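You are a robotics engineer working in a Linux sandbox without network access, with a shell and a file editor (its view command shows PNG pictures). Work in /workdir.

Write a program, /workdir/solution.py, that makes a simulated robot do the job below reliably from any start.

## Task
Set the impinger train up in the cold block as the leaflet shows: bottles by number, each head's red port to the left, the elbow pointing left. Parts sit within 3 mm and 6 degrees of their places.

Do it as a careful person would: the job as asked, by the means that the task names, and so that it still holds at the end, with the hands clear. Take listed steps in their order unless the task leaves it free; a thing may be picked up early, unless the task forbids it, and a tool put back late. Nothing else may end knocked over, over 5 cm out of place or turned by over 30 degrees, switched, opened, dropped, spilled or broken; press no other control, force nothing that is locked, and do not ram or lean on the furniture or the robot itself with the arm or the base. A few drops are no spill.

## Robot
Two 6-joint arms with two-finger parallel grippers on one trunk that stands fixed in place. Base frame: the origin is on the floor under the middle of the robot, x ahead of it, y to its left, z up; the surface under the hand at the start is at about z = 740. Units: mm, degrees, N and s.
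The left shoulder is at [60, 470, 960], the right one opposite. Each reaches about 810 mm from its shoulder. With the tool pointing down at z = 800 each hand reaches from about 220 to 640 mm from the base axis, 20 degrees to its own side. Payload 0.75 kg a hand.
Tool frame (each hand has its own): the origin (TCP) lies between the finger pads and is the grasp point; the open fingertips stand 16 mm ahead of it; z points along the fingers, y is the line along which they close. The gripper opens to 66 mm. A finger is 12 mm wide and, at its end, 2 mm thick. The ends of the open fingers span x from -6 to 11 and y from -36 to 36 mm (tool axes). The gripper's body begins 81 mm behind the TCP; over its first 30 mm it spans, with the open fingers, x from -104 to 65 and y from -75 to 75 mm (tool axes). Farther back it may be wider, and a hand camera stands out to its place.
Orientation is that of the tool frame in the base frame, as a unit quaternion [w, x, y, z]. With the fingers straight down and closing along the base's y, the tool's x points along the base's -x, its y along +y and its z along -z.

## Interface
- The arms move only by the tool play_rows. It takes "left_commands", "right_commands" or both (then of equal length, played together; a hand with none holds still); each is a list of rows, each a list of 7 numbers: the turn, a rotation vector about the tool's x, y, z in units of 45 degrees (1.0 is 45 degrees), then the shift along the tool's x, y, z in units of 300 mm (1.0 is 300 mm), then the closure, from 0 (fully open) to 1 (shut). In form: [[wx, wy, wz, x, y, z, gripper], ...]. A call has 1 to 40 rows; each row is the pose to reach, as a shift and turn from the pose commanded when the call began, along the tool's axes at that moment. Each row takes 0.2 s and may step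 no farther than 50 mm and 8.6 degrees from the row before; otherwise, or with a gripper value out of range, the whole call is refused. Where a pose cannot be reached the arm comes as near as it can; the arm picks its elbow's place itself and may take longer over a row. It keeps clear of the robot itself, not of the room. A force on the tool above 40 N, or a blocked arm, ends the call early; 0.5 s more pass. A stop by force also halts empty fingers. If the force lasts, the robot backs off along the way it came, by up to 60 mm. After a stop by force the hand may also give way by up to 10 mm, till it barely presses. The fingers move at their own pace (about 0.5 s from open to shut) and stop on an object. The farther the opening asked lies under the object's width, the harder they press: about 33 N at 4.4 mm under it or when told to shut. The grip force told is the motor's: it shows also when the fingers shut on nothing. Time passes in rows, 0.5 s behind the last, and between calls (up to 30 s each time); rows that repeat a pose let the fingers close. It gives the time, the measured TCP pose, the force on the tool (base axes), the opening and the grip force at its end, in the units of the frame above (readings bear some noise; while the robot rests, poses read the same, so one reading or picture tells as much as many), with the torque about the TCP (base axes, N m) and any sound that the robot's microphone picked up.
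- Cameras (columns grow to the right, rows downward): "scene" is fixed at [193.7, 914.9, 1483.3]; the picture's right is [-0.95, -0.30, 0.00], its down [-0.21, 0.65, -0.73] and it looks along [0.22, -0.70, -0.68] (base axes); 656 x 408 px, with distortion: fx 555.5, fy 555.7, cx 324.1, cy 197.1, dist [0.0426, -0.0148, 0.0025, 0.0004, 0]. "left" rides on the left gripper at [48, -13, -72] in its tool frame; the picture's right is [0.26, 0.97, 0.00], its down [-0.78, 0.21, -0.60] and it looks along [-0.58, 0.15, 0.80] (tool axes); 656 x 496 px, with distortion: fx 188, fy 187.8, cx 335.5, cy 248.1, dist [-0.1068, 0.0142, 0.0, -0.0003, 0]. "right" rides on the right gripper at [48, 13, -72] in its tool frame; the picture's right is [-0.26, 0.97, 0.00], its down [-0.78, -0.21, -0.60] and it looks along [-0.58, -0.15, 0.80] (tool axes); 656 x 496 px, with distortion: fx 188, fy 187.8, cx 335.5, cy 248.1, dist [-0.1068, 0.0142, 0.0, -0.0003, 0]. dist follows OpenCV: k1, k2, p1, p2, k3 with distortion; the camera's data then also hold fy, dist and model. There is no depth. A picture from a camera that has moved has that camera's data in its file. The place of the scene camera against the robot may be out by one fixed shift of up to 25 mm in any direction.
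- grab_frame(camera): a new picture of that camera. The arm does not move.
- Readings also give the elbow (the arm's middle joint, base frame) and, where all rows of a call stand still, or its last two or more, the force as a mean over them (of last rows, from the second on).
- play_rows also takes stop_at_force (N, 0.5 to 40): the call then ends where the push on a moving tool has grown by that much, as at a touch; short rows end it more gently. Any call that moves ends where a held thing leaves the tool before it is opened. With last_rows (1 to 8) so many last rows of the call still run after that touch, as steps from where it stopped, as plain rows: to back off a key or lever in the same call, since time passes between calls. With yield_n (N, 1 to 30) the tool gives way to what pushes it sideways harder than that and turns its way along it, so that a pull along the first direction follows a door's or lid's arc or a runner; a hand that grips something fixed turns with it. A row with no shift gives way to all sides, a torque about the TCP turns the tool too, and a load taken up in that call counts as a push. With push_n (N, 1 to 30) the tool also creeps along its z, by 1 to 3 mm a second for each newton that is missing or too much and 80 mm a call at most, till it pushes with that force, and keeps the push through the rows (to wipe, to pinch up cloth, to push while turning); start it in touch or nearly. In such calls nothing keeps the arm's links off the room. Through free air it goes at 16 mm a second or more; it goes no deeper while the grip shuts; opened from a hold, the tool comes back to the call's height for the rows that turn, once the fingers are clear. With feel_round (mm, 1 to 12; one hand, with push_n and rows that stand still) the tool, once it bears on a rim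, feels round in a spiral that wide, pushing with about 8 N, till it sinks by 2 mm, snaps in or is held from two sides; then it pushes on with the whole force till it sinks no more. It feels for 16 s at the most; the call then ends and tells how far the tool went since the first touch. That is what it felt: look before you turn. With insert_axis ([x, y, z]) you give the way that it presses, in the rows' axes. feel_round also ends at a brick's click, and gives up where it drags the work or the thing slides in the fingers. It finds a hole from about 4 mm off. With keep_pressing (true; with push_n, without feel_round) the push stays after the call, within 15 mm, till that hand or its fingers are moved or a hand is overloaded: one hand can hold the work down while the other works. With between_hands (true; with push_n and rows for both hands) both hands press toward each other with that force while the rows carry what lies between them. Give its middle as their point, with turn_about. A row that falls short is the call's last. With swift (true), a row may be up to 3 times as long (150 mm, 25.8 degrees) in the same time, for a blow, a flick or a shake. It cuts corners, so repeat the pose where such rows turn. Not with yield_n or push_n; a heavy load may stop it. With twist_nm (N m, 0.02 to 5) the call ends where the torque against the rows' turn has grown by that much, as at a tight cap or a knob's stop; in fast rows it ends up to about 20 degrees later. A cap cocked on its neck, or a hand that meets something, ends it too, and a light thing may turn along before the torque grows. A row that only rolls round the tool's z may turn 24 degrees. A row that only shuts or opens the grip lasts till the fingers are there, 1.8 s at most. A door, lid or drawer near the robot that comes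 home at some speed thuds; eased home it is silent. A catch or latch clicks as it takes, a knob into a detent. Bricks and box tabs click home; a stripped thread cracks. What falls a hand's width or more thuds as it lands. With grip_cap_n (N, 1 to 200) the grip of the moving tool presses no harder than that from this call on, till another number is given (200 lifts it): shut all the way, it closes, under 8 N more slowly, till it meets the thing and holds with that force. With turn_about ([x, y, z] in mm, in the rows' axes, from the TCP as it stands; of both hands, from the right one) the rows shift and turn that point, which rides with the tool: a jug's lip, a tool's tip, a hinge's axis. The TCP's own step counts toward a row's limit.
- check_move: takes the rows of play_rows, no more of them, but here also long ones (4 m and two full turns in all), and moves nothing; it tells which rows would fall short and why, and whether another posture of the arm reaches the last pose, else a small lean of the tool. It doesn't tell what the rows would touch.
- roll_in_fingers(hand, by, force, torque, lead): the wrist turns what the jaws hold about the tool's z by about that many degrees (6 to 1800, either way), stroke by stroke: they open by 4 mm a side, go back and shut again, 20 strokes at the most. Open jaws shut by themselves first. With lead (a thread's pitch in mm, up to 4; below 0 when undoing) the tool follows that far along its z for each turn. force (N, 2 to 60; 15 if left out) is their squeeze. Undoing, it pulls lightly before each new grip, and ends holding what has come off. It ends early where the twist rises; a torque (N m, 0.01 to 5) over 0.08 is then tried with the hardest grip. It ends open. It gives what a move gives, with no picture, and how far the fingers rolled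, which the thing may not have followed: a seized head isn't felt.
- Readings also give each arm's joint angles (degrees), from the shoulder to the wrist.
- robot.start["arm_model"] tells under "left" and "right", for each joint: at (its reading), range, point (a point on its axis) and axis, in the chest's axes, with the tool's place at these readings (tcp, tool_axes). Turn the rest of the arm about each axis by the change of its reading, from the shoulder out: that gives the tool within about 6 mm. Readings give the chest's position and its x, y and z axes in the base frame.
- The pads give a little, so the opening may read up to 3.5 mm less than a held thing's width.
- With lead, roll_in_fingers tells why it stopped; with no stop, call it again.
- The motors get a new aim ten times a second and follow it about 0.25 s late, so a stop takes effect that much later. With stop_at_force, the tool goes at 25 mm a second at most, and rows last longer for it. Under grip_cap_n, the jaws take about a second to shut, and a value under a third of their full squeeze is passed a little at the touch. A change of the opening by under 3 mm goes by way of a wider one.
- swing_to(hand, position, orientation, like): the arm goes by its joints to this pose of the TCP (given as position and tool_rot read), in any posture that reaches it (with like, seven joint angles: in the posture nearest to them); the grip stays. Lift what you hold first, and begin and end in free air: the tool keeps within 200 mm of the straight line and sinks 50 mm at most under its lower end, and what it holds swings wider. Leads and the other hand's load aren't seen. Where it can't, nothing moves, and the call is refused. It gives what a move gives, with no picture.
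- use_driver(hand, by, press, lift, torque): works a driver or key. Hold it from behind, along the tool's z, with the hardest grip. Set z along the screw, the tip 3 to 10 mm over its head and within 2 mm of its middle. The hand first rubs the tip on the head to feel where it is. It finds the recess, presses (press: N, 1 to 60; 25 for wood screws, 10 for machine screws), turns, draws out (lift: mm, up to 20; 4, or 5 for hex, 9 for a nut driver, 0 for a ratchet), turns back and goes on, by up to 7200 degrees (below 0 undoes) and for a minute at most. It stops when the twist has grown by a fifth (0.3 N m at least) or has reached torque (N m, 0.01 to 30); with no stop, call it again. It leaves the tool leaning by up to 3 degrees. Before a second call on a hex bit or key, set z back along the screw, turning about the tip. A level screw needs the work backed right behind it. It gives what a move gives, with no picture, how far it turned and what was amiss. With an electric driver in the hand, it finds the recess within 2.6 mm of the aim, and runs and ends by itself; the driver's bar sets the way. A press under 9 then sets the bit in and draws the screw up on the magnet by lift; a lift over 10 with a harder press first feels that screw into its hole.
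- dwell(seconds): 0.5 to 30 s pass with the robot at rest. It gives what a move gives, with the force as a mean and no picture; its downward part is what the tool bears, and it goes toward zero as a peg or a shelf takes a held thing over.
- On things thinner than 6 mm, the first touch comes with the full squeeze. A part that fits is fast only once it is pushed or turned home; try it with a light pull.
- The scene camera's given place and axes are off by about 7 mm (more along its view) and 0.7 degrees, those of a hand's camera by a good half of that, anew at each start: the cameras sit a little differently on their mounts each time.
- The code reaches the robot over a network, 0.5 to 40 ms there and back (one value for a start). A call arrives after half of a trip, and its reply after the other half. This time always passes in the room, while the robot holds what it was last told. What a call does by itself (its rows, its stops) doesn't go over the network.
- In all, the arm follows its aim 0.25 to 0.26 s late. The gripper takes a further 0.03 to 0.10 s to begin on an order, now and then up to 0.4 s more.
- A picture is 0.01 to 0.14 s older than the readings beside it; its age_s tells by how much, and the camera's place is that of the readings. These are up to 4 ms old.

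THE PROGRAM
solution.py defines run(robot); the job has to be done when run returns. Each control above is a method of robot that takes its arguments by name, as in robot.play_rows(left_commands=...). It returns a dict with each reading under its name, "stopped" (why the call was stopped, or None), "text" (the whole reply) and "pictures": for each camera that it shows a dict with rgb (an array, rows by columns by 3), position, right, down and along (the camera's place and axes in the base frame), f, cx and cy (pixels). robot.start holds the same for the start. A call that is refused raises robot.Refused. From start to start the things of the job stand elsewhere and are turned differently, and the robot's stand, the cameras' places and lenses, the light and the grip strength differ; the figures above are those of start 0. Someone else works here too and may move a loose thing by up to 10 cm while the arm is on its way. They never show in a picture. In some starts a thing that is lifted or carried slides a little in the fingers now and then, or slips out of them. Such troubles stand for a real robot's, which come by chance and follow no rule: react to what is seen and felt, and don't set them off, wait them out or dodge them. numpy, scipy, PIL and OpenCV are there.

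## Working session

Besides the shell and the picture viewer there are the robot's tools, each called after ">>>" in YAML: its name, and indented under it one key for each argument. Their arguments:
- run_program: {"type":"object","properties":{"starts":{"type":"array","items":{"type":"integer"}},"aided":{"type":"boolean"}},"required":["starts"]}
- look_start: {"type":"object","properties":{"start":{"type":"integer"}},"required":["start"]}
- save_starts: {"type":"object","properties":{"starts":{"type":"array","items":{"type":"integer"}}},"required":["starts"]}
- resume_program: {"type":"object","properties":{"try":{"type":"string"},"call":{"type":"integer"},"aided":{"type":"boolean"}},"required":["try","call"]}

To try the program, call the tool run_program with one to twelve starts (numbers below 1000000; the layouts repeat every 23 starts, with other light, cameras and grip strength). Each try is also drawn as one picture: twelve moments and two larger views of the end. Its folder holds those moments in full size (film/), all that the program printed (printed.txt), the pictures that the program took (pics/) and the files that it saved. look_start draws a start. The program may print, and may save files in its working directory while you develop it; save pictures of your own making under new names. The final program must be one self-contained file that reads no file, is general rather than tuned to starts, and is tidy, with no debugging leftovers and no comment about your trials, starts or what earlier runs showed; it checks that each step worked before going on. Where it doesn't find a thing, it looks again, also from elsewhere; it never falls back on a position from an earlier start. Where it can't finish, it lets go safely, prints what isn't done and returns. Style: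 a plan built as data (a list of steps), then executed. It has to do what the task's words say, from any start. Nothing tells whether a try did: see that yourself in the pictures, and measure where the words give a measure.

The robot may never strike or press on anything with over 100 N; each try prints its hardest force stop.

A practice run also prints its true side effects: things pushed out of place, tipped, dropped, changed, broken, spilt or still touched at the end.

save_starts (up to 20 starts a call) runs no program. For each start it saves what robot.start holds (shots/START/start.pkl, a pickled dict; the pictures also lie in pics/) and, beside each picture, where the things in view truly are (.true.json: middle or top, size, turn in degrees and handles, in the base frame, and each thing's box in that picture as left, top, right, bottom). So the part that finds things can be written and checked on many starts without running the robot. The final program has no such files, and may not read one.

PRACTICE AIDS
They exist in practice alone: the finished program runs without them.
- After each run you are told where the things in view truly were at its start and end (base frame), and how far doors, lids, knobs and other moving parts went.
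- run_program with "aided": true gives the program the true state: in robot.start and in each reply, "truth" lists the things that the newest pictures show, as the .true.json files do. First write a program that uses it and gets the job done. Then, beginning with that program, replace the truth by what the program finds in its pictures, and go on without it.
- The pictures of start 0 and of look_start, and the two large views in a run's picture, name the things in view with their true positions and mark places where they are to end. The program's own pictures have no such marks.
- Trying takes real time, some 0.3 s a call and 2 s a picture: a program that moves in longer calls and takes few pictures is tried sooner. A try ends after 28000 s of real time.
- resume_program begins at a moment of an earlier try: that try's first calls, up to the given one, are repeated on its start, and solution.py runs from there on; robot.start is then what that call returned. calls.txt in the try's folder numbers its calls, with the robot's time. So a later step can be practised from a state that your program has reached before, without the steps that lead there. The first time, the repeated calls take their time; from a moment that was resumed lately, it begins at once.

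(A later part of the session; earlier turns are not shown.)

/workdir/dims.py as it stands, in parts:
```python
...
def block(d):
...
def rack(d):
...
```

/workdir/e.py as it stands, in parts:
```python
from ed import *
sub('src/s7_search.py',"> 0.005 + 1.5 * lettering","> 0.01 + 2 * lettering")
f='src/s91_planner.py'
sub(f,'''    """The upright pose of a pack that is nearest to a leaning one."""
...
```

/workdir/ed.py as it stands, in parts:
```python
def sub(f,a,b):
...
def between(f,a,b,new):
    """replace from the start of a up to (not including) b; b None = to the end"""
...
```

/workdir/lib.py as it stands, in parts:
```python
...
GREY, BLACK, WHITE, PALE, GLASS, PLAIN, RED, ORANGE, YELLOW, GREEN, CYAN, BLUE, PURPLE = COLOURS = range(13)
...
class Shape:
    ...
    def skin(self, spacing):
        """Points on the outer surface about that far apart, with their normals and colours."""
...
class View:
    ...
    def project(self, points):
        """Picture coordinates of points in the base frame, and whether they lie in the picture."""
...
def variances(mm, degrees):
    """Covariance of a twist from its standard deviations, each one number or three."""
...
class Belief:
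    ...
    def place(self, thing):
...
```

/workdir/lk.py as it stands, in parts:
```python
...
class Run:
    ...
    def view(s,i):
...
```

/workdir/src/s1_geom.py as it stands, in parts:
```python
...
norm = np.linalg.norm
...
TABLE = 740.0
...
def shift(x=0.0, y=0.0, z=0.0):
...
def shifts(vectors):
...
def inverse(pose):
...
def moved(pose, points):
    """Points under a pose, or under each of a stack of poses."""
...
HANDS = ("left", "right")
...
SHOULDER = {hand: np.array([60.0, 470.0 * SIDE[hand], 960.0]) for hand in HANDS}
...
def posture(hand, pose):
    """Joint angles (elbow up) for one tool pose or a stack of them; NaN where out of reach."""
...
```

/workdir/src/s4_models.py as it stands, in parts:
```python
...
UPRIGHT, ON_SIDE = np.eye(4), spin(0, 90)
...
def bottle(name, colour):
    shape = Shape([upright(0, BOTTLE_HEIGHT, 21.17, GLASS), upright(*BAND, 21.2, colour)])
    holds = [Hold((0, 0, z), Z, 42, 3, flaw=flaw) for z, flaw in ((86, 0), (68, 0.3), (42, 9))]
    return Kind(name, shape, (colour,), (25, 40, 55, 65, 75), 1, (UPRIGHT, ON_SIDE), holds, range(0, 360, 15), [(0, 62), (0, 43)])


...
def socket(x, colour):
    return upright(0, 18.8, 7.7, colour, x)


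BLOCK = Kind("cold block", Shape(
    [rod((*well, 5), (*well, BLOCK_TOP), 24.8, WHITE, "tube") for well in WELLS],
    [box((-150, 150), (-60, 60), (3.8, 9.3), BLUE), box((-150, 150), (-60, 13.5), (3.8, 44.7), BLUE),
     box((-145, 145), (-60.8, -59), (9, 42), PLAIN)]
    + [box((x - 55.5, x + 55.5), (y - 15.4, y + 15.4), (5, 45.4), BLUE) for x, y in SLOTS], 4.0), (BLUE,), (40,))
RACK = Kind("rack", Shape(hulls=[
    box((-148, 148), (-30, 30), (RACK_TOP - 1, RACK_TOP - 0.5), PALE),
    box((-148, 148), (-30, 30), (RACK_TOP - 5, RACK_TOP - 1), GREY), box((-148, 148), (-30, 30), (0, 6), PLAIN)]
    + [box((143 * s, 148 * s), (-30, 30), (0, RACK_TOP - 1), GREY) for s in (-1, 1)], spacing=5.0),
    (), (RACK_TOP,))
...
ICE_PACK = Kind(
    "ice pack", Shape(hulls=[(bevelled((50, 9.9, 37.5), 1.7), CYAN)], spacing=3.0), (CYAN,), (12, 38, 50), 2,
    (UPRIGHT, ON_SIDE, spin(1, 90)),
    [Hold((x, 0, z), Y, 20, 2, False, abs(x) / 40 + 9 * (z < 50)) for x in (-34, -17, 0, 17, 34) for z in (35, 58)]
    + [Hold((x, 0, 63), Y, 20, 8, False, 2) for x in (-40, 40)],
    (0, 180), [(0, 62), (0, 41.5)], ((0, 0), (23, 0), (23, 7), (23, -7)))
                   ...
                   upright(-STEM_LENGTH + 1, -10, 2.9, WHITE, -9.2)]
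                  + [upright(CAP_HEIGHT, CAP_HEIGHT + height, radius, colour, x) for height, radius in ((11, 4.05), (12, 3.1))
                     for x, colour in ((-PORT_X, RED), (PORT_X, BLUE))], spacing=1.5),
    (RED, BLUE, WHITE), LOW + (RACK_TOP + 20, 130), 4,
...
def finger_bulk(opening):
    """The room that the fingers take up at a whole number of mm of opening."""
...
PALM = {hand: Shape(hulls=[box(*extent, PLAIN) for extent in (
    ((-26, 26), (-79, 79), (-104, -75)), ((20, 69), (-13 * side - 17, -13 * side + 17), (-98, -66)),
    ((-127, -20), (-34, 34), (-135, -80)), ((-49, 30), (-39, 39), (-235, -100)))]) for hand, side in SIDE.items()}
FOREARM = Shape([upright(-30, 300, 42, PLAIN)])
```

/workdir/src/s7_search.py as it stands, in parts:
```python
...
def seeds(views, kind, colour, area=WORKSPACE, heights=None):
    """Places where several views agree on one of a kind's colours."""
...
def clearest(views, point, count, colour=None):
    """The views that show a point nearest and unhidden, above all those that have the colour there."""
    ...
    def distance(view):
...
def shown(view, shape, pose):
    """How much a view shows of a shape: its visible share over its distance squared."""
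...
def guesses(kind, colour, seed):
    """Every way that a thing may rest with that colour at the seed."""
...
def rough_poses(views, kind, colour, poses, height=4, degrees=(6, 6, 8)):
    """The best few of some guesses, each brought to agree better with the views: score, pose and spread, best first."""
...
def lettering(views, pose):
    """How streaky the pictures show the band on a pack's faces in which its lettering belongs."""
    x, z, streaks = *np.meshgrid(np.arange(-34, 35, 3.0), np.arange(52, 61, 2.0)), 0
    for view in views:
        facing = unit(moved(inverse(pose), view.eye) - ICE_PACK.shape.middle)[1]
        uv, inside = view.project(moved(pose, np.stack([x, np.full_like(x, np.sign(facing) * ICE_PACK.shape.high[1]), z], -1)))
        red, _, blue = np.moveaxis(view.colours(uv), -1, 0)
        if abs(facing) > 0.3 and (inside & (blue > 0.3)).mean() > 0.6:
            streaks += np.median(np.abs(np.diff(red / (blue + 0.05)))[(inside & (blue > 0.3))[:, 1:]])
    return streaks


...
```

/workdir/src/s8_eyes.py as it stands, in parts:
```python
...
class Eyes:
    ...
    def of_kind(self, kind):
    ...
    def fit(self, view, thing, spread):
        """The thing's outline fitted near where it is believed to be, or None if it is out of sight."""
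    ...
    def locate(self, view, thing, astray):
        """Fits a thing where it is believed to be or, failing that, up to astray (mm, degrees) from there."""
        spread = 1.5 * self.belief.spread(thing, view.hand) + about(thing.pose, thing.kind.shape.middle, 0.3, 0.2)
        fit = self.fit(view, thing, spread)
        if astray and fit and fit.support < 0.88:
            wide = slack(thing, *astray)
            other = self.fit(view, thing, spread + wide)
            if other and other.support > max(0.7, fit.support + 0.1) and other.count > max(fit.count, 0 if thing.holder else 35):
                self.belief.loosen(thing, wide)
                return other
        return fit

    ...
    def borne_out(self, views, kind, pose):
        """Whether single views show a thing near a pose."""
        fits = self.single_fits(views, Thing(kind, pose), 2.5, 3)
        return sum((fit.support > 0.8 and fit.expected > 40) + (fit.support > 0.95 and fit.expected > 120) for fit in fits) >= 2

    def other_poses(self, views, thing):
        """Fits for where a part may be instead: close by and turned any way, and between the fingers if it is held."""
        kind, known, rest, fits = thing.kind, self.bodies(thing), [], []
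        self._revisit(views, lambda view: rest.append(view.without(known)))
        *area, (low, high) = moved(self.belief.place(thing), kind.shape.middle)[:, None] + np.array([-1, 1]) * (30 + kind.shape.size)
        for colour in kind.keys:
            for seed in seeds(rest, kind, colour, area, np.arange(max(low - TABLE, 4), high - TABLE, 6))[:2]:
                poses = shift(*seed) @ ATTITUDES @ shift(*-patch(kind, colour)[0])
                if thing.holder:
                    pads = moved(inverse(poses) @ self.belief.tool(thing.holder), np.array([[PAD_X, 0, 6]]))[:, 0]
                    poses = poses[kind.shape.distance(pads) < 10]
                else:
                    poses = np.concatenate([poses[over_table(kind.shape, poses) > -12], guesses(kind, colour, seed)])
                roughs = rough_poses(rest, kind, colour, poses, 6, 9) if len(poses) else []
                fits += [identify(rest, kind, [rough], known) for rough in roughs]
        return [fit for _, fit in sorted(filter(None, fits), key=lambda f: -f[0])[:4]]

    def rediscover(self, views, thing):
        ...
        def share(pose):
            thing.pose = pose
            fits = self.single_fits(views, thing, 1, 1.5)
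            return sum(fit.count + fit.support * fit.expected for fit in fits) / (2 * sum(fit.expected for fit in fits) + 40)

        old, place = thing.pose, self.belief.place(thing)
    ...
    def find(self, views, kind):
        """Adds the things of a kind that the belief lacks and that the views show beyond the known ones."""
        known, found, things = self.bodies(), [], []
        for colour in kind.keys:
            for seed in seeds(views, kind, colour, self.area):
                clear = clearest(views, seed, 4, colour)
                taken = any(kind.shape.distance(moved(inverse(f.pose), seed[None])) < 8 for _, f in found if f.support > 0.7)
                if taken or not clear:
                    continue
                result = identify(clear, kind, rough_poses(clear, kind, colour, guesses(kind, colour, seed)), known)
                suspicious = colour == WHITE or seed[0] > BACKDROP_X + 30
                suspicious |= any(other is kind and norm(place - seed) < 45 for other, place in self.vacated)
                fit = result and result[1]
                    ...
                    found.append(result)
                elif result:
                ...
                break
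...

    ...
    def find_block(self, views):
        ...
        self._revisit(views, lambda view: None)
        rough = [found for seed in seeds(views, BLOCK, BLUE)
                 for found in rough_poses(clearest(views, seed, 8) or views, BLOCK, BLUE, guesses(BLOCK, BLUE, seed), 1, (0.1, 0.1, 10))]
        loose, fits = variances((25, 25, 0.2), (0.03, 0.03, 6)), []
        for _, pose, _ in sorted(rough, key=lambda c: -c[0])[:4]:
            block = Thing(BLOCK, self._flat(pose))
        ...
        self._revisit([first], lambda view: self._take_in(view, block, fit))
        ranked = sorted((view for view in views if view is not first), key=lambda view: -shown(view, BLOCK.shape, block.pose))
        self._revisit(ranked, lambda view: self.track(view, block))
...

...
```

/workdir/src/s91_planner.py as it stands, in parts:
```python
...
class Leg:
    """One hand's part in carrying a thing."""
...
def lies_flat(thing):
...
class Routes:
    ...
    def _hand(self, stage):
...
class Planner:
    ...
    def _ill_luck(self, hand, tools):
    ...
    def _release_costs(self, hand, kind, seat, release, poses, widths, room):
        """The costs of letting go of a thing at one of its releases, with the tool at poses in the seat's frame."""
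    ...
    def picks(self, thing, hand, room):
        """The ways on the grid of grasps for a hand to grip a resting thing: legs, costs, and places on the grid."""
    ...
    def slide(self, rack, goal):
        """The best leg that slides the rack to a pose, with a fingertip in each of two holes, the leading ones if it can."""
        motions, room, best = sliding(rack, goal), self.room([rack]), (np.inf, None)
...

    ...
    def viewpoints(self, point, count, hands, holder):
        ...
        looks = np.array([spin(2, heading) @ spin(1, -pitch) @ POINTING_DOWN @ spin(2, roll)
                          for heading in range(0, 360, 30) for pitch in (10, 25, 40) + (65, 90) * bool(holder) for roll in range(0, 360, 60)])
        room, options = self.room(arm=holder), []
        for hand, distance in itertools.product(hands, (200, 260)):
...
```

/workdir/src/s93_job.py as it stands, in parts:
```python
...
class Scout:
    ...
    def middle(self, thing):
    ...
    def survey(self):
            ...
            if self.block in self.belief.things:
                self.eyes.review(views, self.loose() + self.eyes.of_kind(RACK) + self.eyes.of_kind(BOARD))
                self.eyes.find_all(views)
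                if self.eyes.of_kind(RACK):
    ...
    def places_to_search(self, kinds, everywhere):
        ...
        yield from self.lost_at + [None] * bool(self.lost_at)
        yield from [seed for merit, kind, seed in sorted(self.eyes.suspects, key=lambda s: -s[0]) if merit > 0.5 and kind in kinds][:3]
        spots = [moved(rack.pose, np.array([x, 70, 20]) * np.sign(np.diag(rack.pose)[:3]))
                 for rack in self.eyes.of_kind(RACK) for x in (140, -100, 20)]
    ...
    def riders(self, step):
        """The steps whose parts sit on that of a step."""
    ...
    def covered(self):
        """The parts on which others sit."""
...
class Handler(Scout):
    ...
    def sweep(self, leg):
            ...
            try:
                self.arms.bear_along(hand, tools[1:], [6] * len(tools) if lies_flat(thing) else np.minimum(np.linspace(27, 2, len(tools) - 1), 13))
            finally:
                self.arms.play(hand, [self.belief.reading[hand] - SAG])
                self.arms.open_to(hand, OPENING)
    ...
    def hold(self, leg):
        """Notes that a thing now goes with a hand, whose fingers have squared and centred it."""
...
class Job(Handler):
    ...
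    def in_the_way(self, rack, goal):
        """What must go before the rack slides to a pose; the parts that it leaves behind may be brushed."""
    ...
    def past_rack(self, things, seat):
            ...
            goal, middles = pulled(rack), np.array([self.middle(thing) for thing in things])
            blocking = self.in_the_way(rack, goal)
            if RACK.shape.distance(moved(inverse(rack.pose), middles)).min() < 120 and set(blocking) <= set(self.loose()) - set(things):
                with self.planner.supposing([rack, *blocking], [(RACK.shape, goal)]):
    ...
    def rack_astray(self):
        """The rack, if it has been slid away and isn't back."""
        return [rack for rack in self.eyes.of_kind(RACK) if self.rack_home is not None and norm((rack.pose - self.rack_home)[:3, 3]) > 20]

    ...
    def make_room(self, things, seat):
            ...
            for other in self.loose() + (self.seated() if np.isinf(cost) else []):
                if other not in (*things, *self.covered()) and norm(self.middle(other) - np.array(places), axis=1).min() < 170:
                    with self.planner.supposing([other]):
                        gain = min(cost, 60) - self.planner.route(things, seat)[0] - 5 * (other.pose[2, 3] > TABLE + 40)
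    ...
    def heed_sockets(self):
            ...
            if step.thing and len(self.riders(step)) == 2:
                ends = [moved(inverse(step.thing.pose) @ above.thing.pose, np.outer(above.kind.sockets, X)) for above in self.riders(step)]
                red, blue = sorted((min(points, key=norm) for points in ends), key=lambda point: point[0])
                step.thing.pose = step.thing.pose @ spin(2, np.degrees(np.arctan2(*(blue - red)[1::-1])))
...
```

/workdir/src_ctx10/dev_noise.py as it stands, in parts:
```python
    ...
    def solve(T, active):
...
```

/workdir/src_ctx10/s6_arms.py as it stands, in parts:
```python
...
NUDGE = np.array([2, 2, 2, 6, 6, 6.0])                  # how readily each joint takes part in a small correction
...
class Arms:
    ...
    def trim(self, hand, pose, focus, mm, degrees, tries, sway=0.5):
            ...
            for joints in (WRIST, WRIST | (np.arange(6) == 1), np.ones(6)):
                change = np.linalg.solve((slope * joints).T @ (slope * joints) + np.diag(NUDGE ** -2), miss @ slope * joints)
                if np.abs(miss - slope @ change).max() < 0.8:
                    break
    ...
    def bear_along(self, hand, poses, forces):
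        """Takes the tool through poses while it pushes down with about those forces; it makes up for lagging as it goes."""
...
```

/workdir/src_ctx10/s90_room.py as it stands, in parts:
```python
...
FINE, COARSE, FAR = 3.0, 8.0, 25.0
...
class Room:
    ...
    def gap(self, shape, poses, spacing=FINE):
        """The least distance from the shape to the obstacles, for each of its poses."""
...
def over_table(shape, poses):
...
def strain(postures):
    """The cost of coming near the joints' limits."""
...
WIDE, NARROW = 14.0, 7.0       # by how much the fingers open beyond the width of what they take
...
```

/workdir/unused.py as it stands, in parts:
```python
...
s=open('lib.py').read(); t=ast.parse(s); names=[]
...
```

```bash
cd /workdir && p(){ sed -n "$2" src/$1; echo --; }; p s90_room.py 105,110p; p s91_planner.py '141,147p;224,228p;232,236p;240,248p;329,334p;353,357p;402,406p;424,427p;436,439p;462,465p'; p s6_arms.py '215,218p'
```

```text
            poses = poses[skin.gap(finger_bulk(round(hold.width)), poses) > -SQUEEZE]
            poses = poses[skin.gap(finger_bulk(round(hold.width + NARROW)), poses @ shift(z=-12)) > 1.5]
            poses = poses[np.minimum(*(skin.gap(PALM[hand], poses, COARSE) for hand in HANDS)) > 3]
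            self.all += [Grasp(pose, hold) for pose in poses]
            margins += list(np.min([skin.gap(finger_bulk(round(hold.width + 3)), poses @ shift(x, 0, 1.5)) for x in (-1.5, 1.5)], 0))
        self.poses = np.array([grasp.pose for grasp in self.all])
--
        if self.way is None:
            self._add_handover()
        for stage, (i, j) in enumerate(zip(self.way, self.way[1:])) if self.way else ():
            if (stage, i, j) not in self.checked:
                leg = self.picks[j] if stage == 0 else Leg(self.thing, self._hand(stage), self.grasps[stage][j], self.grasps[stage][j].pose)
                cost = check_handover(legs[-1], leg) if stage else self.bare[j] + self.check_pick(leg)
                if stage and cost > self.links[stage][i, j]:
        poses, options = spin(2, kind.turns) @ grasp.pose, []
        for release in kind.releases:
            costs, spares = self._release_costs(hand, kind, seat, release, poses, np.full(len(poses), grasp.hold.width), room)
            i = costs.argmin()
            options.append((costs[i] + grasp.hold.flaw, release, kind.turns[i], min(grasp.hold.width + spares[i], OPENING)))
        """The same cost for every grasp on the grid."""
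        grasps = grasps_of(kind)
        costs = [self._release_costs(hand, kind, seat, release, grasps.poses, grasps.widths, room)[0] for release in kind.releases]
        return (np.min(costs, 0) + grasps.flaws)[grasps.twins].min(0)

        spots = np.array([(x, y * SIDE[leg.hand], TABLE) for x in range(330, 600, 40) for y in range(40, 580, 40)])
        free = KDTree(room.points[COARSE][:, :2]).query(spots[:, :2])[0]
        crowding = 8 * np.exp((shape.size - free) / 30) + ((norm((spots - SHOULDER[leg.hand])[:, :2], axis=1) - 410) / 90) ** 2
        rests = [rest for rest in leg.thing.kind.rests if leg.thing.kind is not HEAD or abs(rest[2, 2]) < 0.5]
        turned = (spin(2, np.arange(0, 360, 20))[:, None] @ np.array(rests) @ shift(*-shape.middle)).reshape(-1, 4, 4)
        turned = shifts(np.outer(2 - over_table(shape, turned), Z)) @ shift(z=-TABLE) @ turned
        tools = turned @ grasp.pose
        low = np.minimum(over_table(PALM[leg.hand], tools) - 8, over_table(finger_bulk(round(grasp.opening)), tools)) + TABLE
        drops = np.tile(np.maximum(-low, 0), 12)
                if np.isfinite(prices[k]) and clear_of(itself, grasp, reaches[i]):
                    found.append((Leg(thing, hand, grasp, reaches[i]), prices[k] + costs[i] + 0.5 + holds[i].risk))
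            found = sorted(found, key=lambda f: f[1])[:40]
            parents = [(leg.grasp.hold, leg.reach) for leg, _ in found[:20]] * 15 or [(holds[i], reaches[i]) for i in roomiest] * 80
            if not parents:
                break
        middle, heading = moved(thing.pose, thing.kind.shape.middle), np.degrees(np.arctan2(*thing.pose[1::-1, 2]))
        best = bound, None
        for along_edge, lean, hand, side, turn in itertools.product((0, -20, 20), (0, -15, 15, -30, 30), HANDS, (0, 180), (90, 270)):
            tools, motions = rolling(shift(*middle) @ spin(2, heading + side), turn, lean, along_edge, drag)
            x, inverted = moved(motions[-1], middle)[0], (motions[-1] @ thing.pose)[2, 2] < -0.5
        other = Room([(finger_bulk(round(given.hold.width + spare)), given.pose) for spare in (0, WIDE)]
                     + [(PALM[giver.hand], given.pose)])
        fingers = min(other.gap(finger_bulk(round(taken.hold.width + spare)), taken.pose @ shifts(np.outer((0, -15), Z))).min()
                      for spare in (0, WIDE))
        palm = other.gap(PALM[leg.hand], taken.pose[None], COARSE)[0]
            costs += strain(postures[hand]) + np.nan_to_num(np.abs(postures[hand][:, [3, 5]]).sum(1)) / 500
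            back = tools[hand] @ shift(z=-STAND_OFF)
            costs += 0.5 * strain(self.belief.posture(hand, back)) + self._ill_luck(hand, back) + self._ill_luck(hand, tools[hand])
            costs += 0.5 * np.maximum(tools[hand][:, 2, 2] + 0.2, 0) + np.maximum(tools[hand][:, 1, 2] * SIDE[hand], 0)
                gaps += room.arm_gaps(hand, postures[hand][i:i + 1], tools[hand][i:i + 1], OPENING)
                other = Room([(FOREARM, elbows[OTHER[hand]])])
                gaps += [other.gap(PALM[hand], tools[hand][i:i + 1], COARSE), other.gap(FOREARM, elbows[hand][None], COARSE)]
            if np.min(gaps) >= FAR:
            ways = self._ways_out(thing, around)
            check = functools.partial(self._pick_up, ways=ways, room=around)
            picks = {hand: [(leg, cost, to_seat[hand][i]) for leg, cost, i in self.picks(thing, hand, around)] for hand in HANDS}
            if min([cost for hand in HANDS for _, cost, _ in picks[hand]], default=np.inf) > EASY:
--
PARKED, SHOWING = (290, 540, 1080, 0, 10), (400, 60, 1030, -60, 40)
SURVEY = ((330, 60, 990, -45, 20, -30), (480, 90, 980, -35, 30, 25), (290, 270, 980, -20, 8), (400, 280, 985, 0, 0, -120),
          (460, 360, 985, 0, 10, -60), (520, 290, 975, -10, 15, -50), (540, 480, 975, 0, 10, 30), (310, 500, 980, -10, 8, 10))
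--
```

```bash
cd /workdir && export OMP_NUM_THREADS=1 && python build.py && bash all2.sh > /tmp/before.txt 2>&1; python - <<'E'
from ed import *
f='src/s4_models.py'
sub(f,"1, (UPRIGHT, ON_SIDE), holds, range(0, 360, 15), [(0, 62), (0, 43)])","1, (UPRIGHT, ON_SIDE), holds,\n                range(0, 360, 15), [(0, 62), (0, 43)])")
sub(f,"""colour, x) for height, radius in ((11, 4.05), (12, 3.1))
""","""colour, x)
                     for height, radius in ((11, 4.05), (12, 3.1))
""")
f='src/s6_arms.py'
sub(f,"                change = np.linalg.solve((slope * joints).T @ (slope * joints) + np.diag(NUDGE ** -2), miss @ slope * joints)\n","                used = slope * joints\n                change = np.linalg.solve(used.T @ used + np.diag(NUDGE ** -2), miss @ used)\n")
between(f,"SURVEY = ((330",None,"""SURVEY = ((330, 60, 990, -45, 20, -30), (480, 90, 980, -35, 30, 25), (290, 270, 980, -20, 8),
          (400, 280, 985, 0, 0, -120), (460, 360, 985, 0, 10, -60), (520, 290, 975, -10, 15, -50),
          (540, 480, 975, 0, 10, 30), (310, 500, 980, -10, 8, 10))
""")
f='src/s7_search.py'
sub(f,"        uv, inside = view.project(moved(pose, np.stack([x, np.full_like(x, np.sign(facing) * ICE_PACK.shape.high[1]), z], -1)))\n","        y = np.full_like(x, np.sign(facing) * ICE_PACK.shape.high[1])\n        uv, inside = view.project(moved(pose, np.stack([x, y, z], -1)))\n")
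f='src/s8_eyes.py'
sub(f,"            if other and other.support > max(0.7, fit.support + 0.1) and other.count > max(fit.count, 0 if thing.holder else 35):\n","            least = max(fit.count, 0 if thing.holder else 35)\n            if other and other.support > max(0.7, fit.support + 0.1) and other.count > least:\n")
sub(f,"        return sum((fit.support > 0.8 and fit.expected > 40) + (fit.support > 0.95 and fit.expected > 120) for fit in fits) >= 2\n","        good = [fit for fit in fits if fit.support > 0.8 and fit.expected > 40]\n        return len(good) >= 2 or any(fit.support > 0.95 and fit.expected > 120 for fit in good)\n")
sub(f,"        *area, (low, high) = moved(self.belief.place(thing), kind.shape.middle)[:, None] + np.array([-1, 1]) * (30 + kind.shape.size)\n","        middle, reach = moved(self.belief.place(thing), kind.shape.middle), 30 + kind.shape.size\n        *area, (low, high) = zip(middle - reach, middle + reach)\n")
sub(f,"            return sum(fit.count + fit.support * fit.expected for fit in fits) / (2 * sum(fit.expected for fit in fits) + 40)\n","            expected = sum(fit.expected for fit in fits) + 20\n            return sum(fit.count + fit.support * fit.expected for fit in fits) / (2 * expected)\n")
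sub(f,"""                taken = any(kind.shape.distance(moved(inverse(f.pose), seed[None])) < 8 for _, f in found if f.support > 0.7)
                if taken or not clear:
""","""                sure = [fit.pose for _, fit in found if fit.support > 0.7]
                if not clear or any(kind.shape.distance(moved(inverse(pose), seed[None])) < 8 for pose in sure):
""")
sub(f,"""        rough = [found for seed in seeds(views, BLOCK, BLUE)
                 for found in rough_poses(clearest(views, seed, 8) or views, BLOCK, BLUE, guesses(BLOCK, BLUE, seed), 1, (0.1, 0.1, 10))]
        loose, fits = variances((25, 25, 0.2), (0.03, 0.03, 6)), []
""","""        rough, fits, loose = [], [], variances((25, 25, 0.2), (0.03, 0.03, 6))
        for seed in seeds(views, BLOCK, BLUE):
            poses = guesses(BLOCK, BLUE, seed)
            rough += rough_poses(clearest(views, seed, 8) or views, BLOCK, BLUE, poses, 1, (0.1, 0.1, 10))
""")
sub(f,"ranked = sorted((view for view in views if view is not first), key=lambda view: -shown(view, BLOCK.shape, block.pose))","ranked = sorted((v for v in views if v is not first), key=lambda v: -shown(v, BLOCK.shape, block.pose))")
sub('src/s90_room.py',"            margins += list(np.min([skin.gap(finger_bulk(round(hold.width + 3)), poses @ shift(x, 0, 1.5)) for x in (-1.5, 1.5)], 0))\n","            fingers = finger_bulk(round(hold.width + 3))\n            margins += list(np.min([skin.gap(fingers, poses @ shift(x, 0, 1.5)) for x in (-1.5, 1.5)], 0))\n")
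f='src/s91_planner.py'
sub(f,"                leg = self.picks[j] if stage == 0 else Leg(self.thing, self._hand(stage), self.grasps[stage][j], self.grasps[stage][j].pose)\n","                grasp = self.grasps[stage][j]\n                leg = Leg(self.thing, self._hand(stage), grasp, grasp.pose) if stage else self.picks[j]\n")
sub(f,"""        for release in kind.releases:
            costs, spares = self._release_costs(hand, kind, seat, release, poses, np.full(len(poses), grasp.hold.width), room)
""","""        widths = np.full(len(poses), grasp.hold.width)
        for release in kind.releases:
            costs, spares = self._release_costs(hand, kind, seat, release, poses, widths, room)
""")
sub(f,"grasps.poses, grasps.widths, room)[0] for release in kind.releases]","grasps.poses, grasps.widths, room)[0]\n                 for release in kind.releases]")
sub(f,"        crowding = 8 * np.exp((shape.size - free) / 30) + ((norm((spots - SHOULDER[leg.hand])[:, :2], axis=1) - 410) / 90) ** 2\n","        reach = norm((spots - SHOULDER[leg.hand])[:, :2], axis=1)\n        crowding = 8 * np.exp((shape.size - free) / 30) + ((reach - 410) / 90) ** 2\n")
sub(f,"""        tools = turned @ grasp.pose
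        low = np.minimum(over_table(PALM[leg.hand], tools) - 8, over_table(finger_bulk(round(grasp.opening)), tools)) + TABLE
""","""        tools, fingers = turned @ grasp.pose, finger_bulk(round(grasp.opening))
        low = np.minimum(over_table(PALM[leg.hand], tools) - 8, over_table(fingers, tools)) + TABLE
""")
sub(f,"for leg, _ in found[:20]] * 15 or [(holds[i], reaches[i]) for i in roomiest] * 80\n","for leg, _ in found[:20]] * 15\n            parents = parents or [(holds[i], reaches[i]) for i in roomiest] * 80\n")
sub(f,"        for along_edge, lean, hand, side, turn in itertools.product((0, -20, 20), (0, -15, 15, -30, 30), HANDS, (0, 180), (90, 270)):\n","        ways = itertools.product((0, -20, 20), (0, -15, 15, -30, 30), HANDS, (0, 180), (90, 270))\n        for along_edge, lean, hand, side, turn in ways:\n")
sub(f,'"""The best leg that slides the rack to a pose, with a fingertip in each of two holes, the leading ones if it can."""','"""The best leg that slides the rack to a pose, with the fingertips in two holes, the leading ones if it can."""')
sub(f,"""        fingers = min(other.gap(finger_bulk(round(taken.hold.width + spare)), taken.pose @ shifts(np.outer((0, -15), Z))).min()
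                      for spare in (0, WIDE))
""","""        tools = taken.pose @ shifts(np.outer((0, -15), Z))
        fingers = min(other.gap(finger_bulk(round(taken.hold.width + spare)), tools).min() for spare in (0, WIDE))
""")
sub(f,"            costs += 0.5 * strain(self.belief.posture(hand, back)) + self._ill_luck(hand, back) + self._ill_luck(hand, tools[hand])\n","            costs += 0.5 * strain(self.belief.posture(hand, back))\n            costs += self._ill_luck(hand, back) + self._ill_luck(hand, tools[hand])\n")
sub(f,"tools[hand][i:i + 1], COARSE), other.gap(FOREARM, elbows[hand][None], COARSE)]","tools[hand][i:i + 1], COARSE),\n                         other.gap(FOREARM, elbows[hand][None], COARSE)]")
sub(f,"for leg, cost, i in self.picks(thing, hand, around)] for hand in HANDS}","for leg, cost, i in self.picks(thing, hand, around)]\n                     for hand in HANDS}")
sub(f,"for pitch in (10, 25, 40) + (65, 90) * bool(holder) for roll in range(0, 360, 60)])","for pitch in (10, 25, 40) + (65, 90) * bool(holder)\n                          for roll in range(0, 360, 60)])")
f='src/s93_job.py'
sub(f,"        yield from [seed for merit, kind, seed in sorted(self.eyes.suspects, key=lambda s: -s[0]) if merit > 0.5 and kind in kinds][:3]\n","        suspects = sorted(self.eyes.suspects, key=lambda suspect: -suspect[0])\n        yield from [seed for merit, kind, seed in suspects if merit > 0.5 and kind in kinds][:3]\n")
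sub(f,"""            try:
                self.arms.bear_along(hand, tools[1:], [6] * len(tools) if lies_flat(thing) else np.minimum(np.linspace(27, 2, len(tools) - 1), 13))
""","""            forces = [6] * len(tools) if lies_flat(thing) else np.minimum(np.linspace(27, 2, len(tools) - 1), 13)
            try:
                self.arms.bear_along(hand, tools[1:], forces)
""")
sub(f,"""            blocking = self.in_the_way(rack, goal)
            if RACK.shape.distance(moved(inverse(rack.pose), middles)).min() < 120 and set(blocking)""","""            blocking, gap = self.in_the_way(rack, goal), RACK.shape.distance(moved(inverse(rack.pose), middles)).min()
            if gap < 120 and set(blocking)""")
sub(f,"self.eyes.of_kind(RACK) if self.rack_home is not None and norm(","self.eyes.of_kind(RACK)\n                if self.rack_home is not None and norm(")
sub(f,"                if other not in (*things, *self.covered()) and norm(self.middle(other) - np.array(places), axis=1).min() < 170:\n","                near = norm(self.middle(other) - np.array(places), axis=1).min() < 170\n                if near and other not in (*things, *self.covered()):\n")
sub(f,"np.outer(above.kind.sockets, X)) for above in self.riders(step)]","np.outer(above.kind.sockets, X))\n                        for above in self.riders(step)]")
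E
python build.py; python unused.py; awk 'length>124' src/s*.py | wc -l; sed -n 112,140p src/s91_planner.py | grep -n "grasps" ; bash all2.sh > /tmp/after.txt 2>&1; diff <(sed 's/[0-9.]*s\b//g' /tmp/before.txt) <(sed 's/[0-9.]*s\b//g' /tmp/after.txt) | head; tail -5 /tmp/after.txt | cut -c1-200
```

```text
unused []
undefined set()
lines 3133 over 130: 0 over 120: 27
0
17:        stage, grasps = len(self.links), grasps_of(self.thing.kind)
19:        chosen = np.union1d(some_best(finish, 250), some_best(0 * grasps.flaws, 250 if stage == 1 else 0))
20:        takers = [grasps.all[i] for i in chosen]
21:        facing = angle_between(np.array([g.pose[:3, 2] for g in self.grasps[-1]])[:, None], grasps.poses[chosen, :3, 2])
22:        cramp = tightness(rough_gaps(self.grasps[-1], takers) - 3, 5) + grasps.risks[chosen]
24:        self.grasps.append(takers)
Still running in the background as job /tmp/bash_jobs.1000/a85e91cb691d (pid 11533).
```

```bash
cd /workdir && tail -n +11 /tmp/bash_jobs.1000/a85e91cb691d/stdout | cut -c1-220; cat /tmp/bash_jobs.1000/a85e91cb691d/stderr | tail -5; wc -l /tmp/before.txt /tmp/after.txt; grep -c Traceback /tmp/after.txt
```

```text
18 36s (head [639. -61.] R h3 w28 p37 sk8 j6 f18 r7 in11 out7 )
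19 42s SLIDE right [-74.  -3.  95.] [ 0.  0. -1.] SLIDE right [74. -3. 95.] [ 0.  0. -1.]
20 28s 
21 41s head[608. -62.]:12.6[R h11 w44 p37 sk5>L h0 w58 j10 f9 r15 in12 out9]
22 47s head[ 654. -230.]:16.8[R h3 w34 p27 sk12>L h9 w20>R h0 w58 j11 f3 r4 in7 out3]
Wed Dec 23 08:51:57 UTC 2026
  23 /tmp/before.txt
  23 /tmp/after.txt
  46 total
0
```

```bash
cd /workdir && python build.py src/dev_rec.py src/dev_job.py && python -c "import ast;ast.parse(open('solution.py').read())" && tail -3 solution.py && cp -r src src_033
```

```text
        job.leave(); print([s.title for s in job.undone()] or 'DONE')
    except DevEnd as e: print('END', e)
    finally: robot.save(); spy.save(); print('t', robot.last['t'], 'cpu %.0f' % time.process_time())
```

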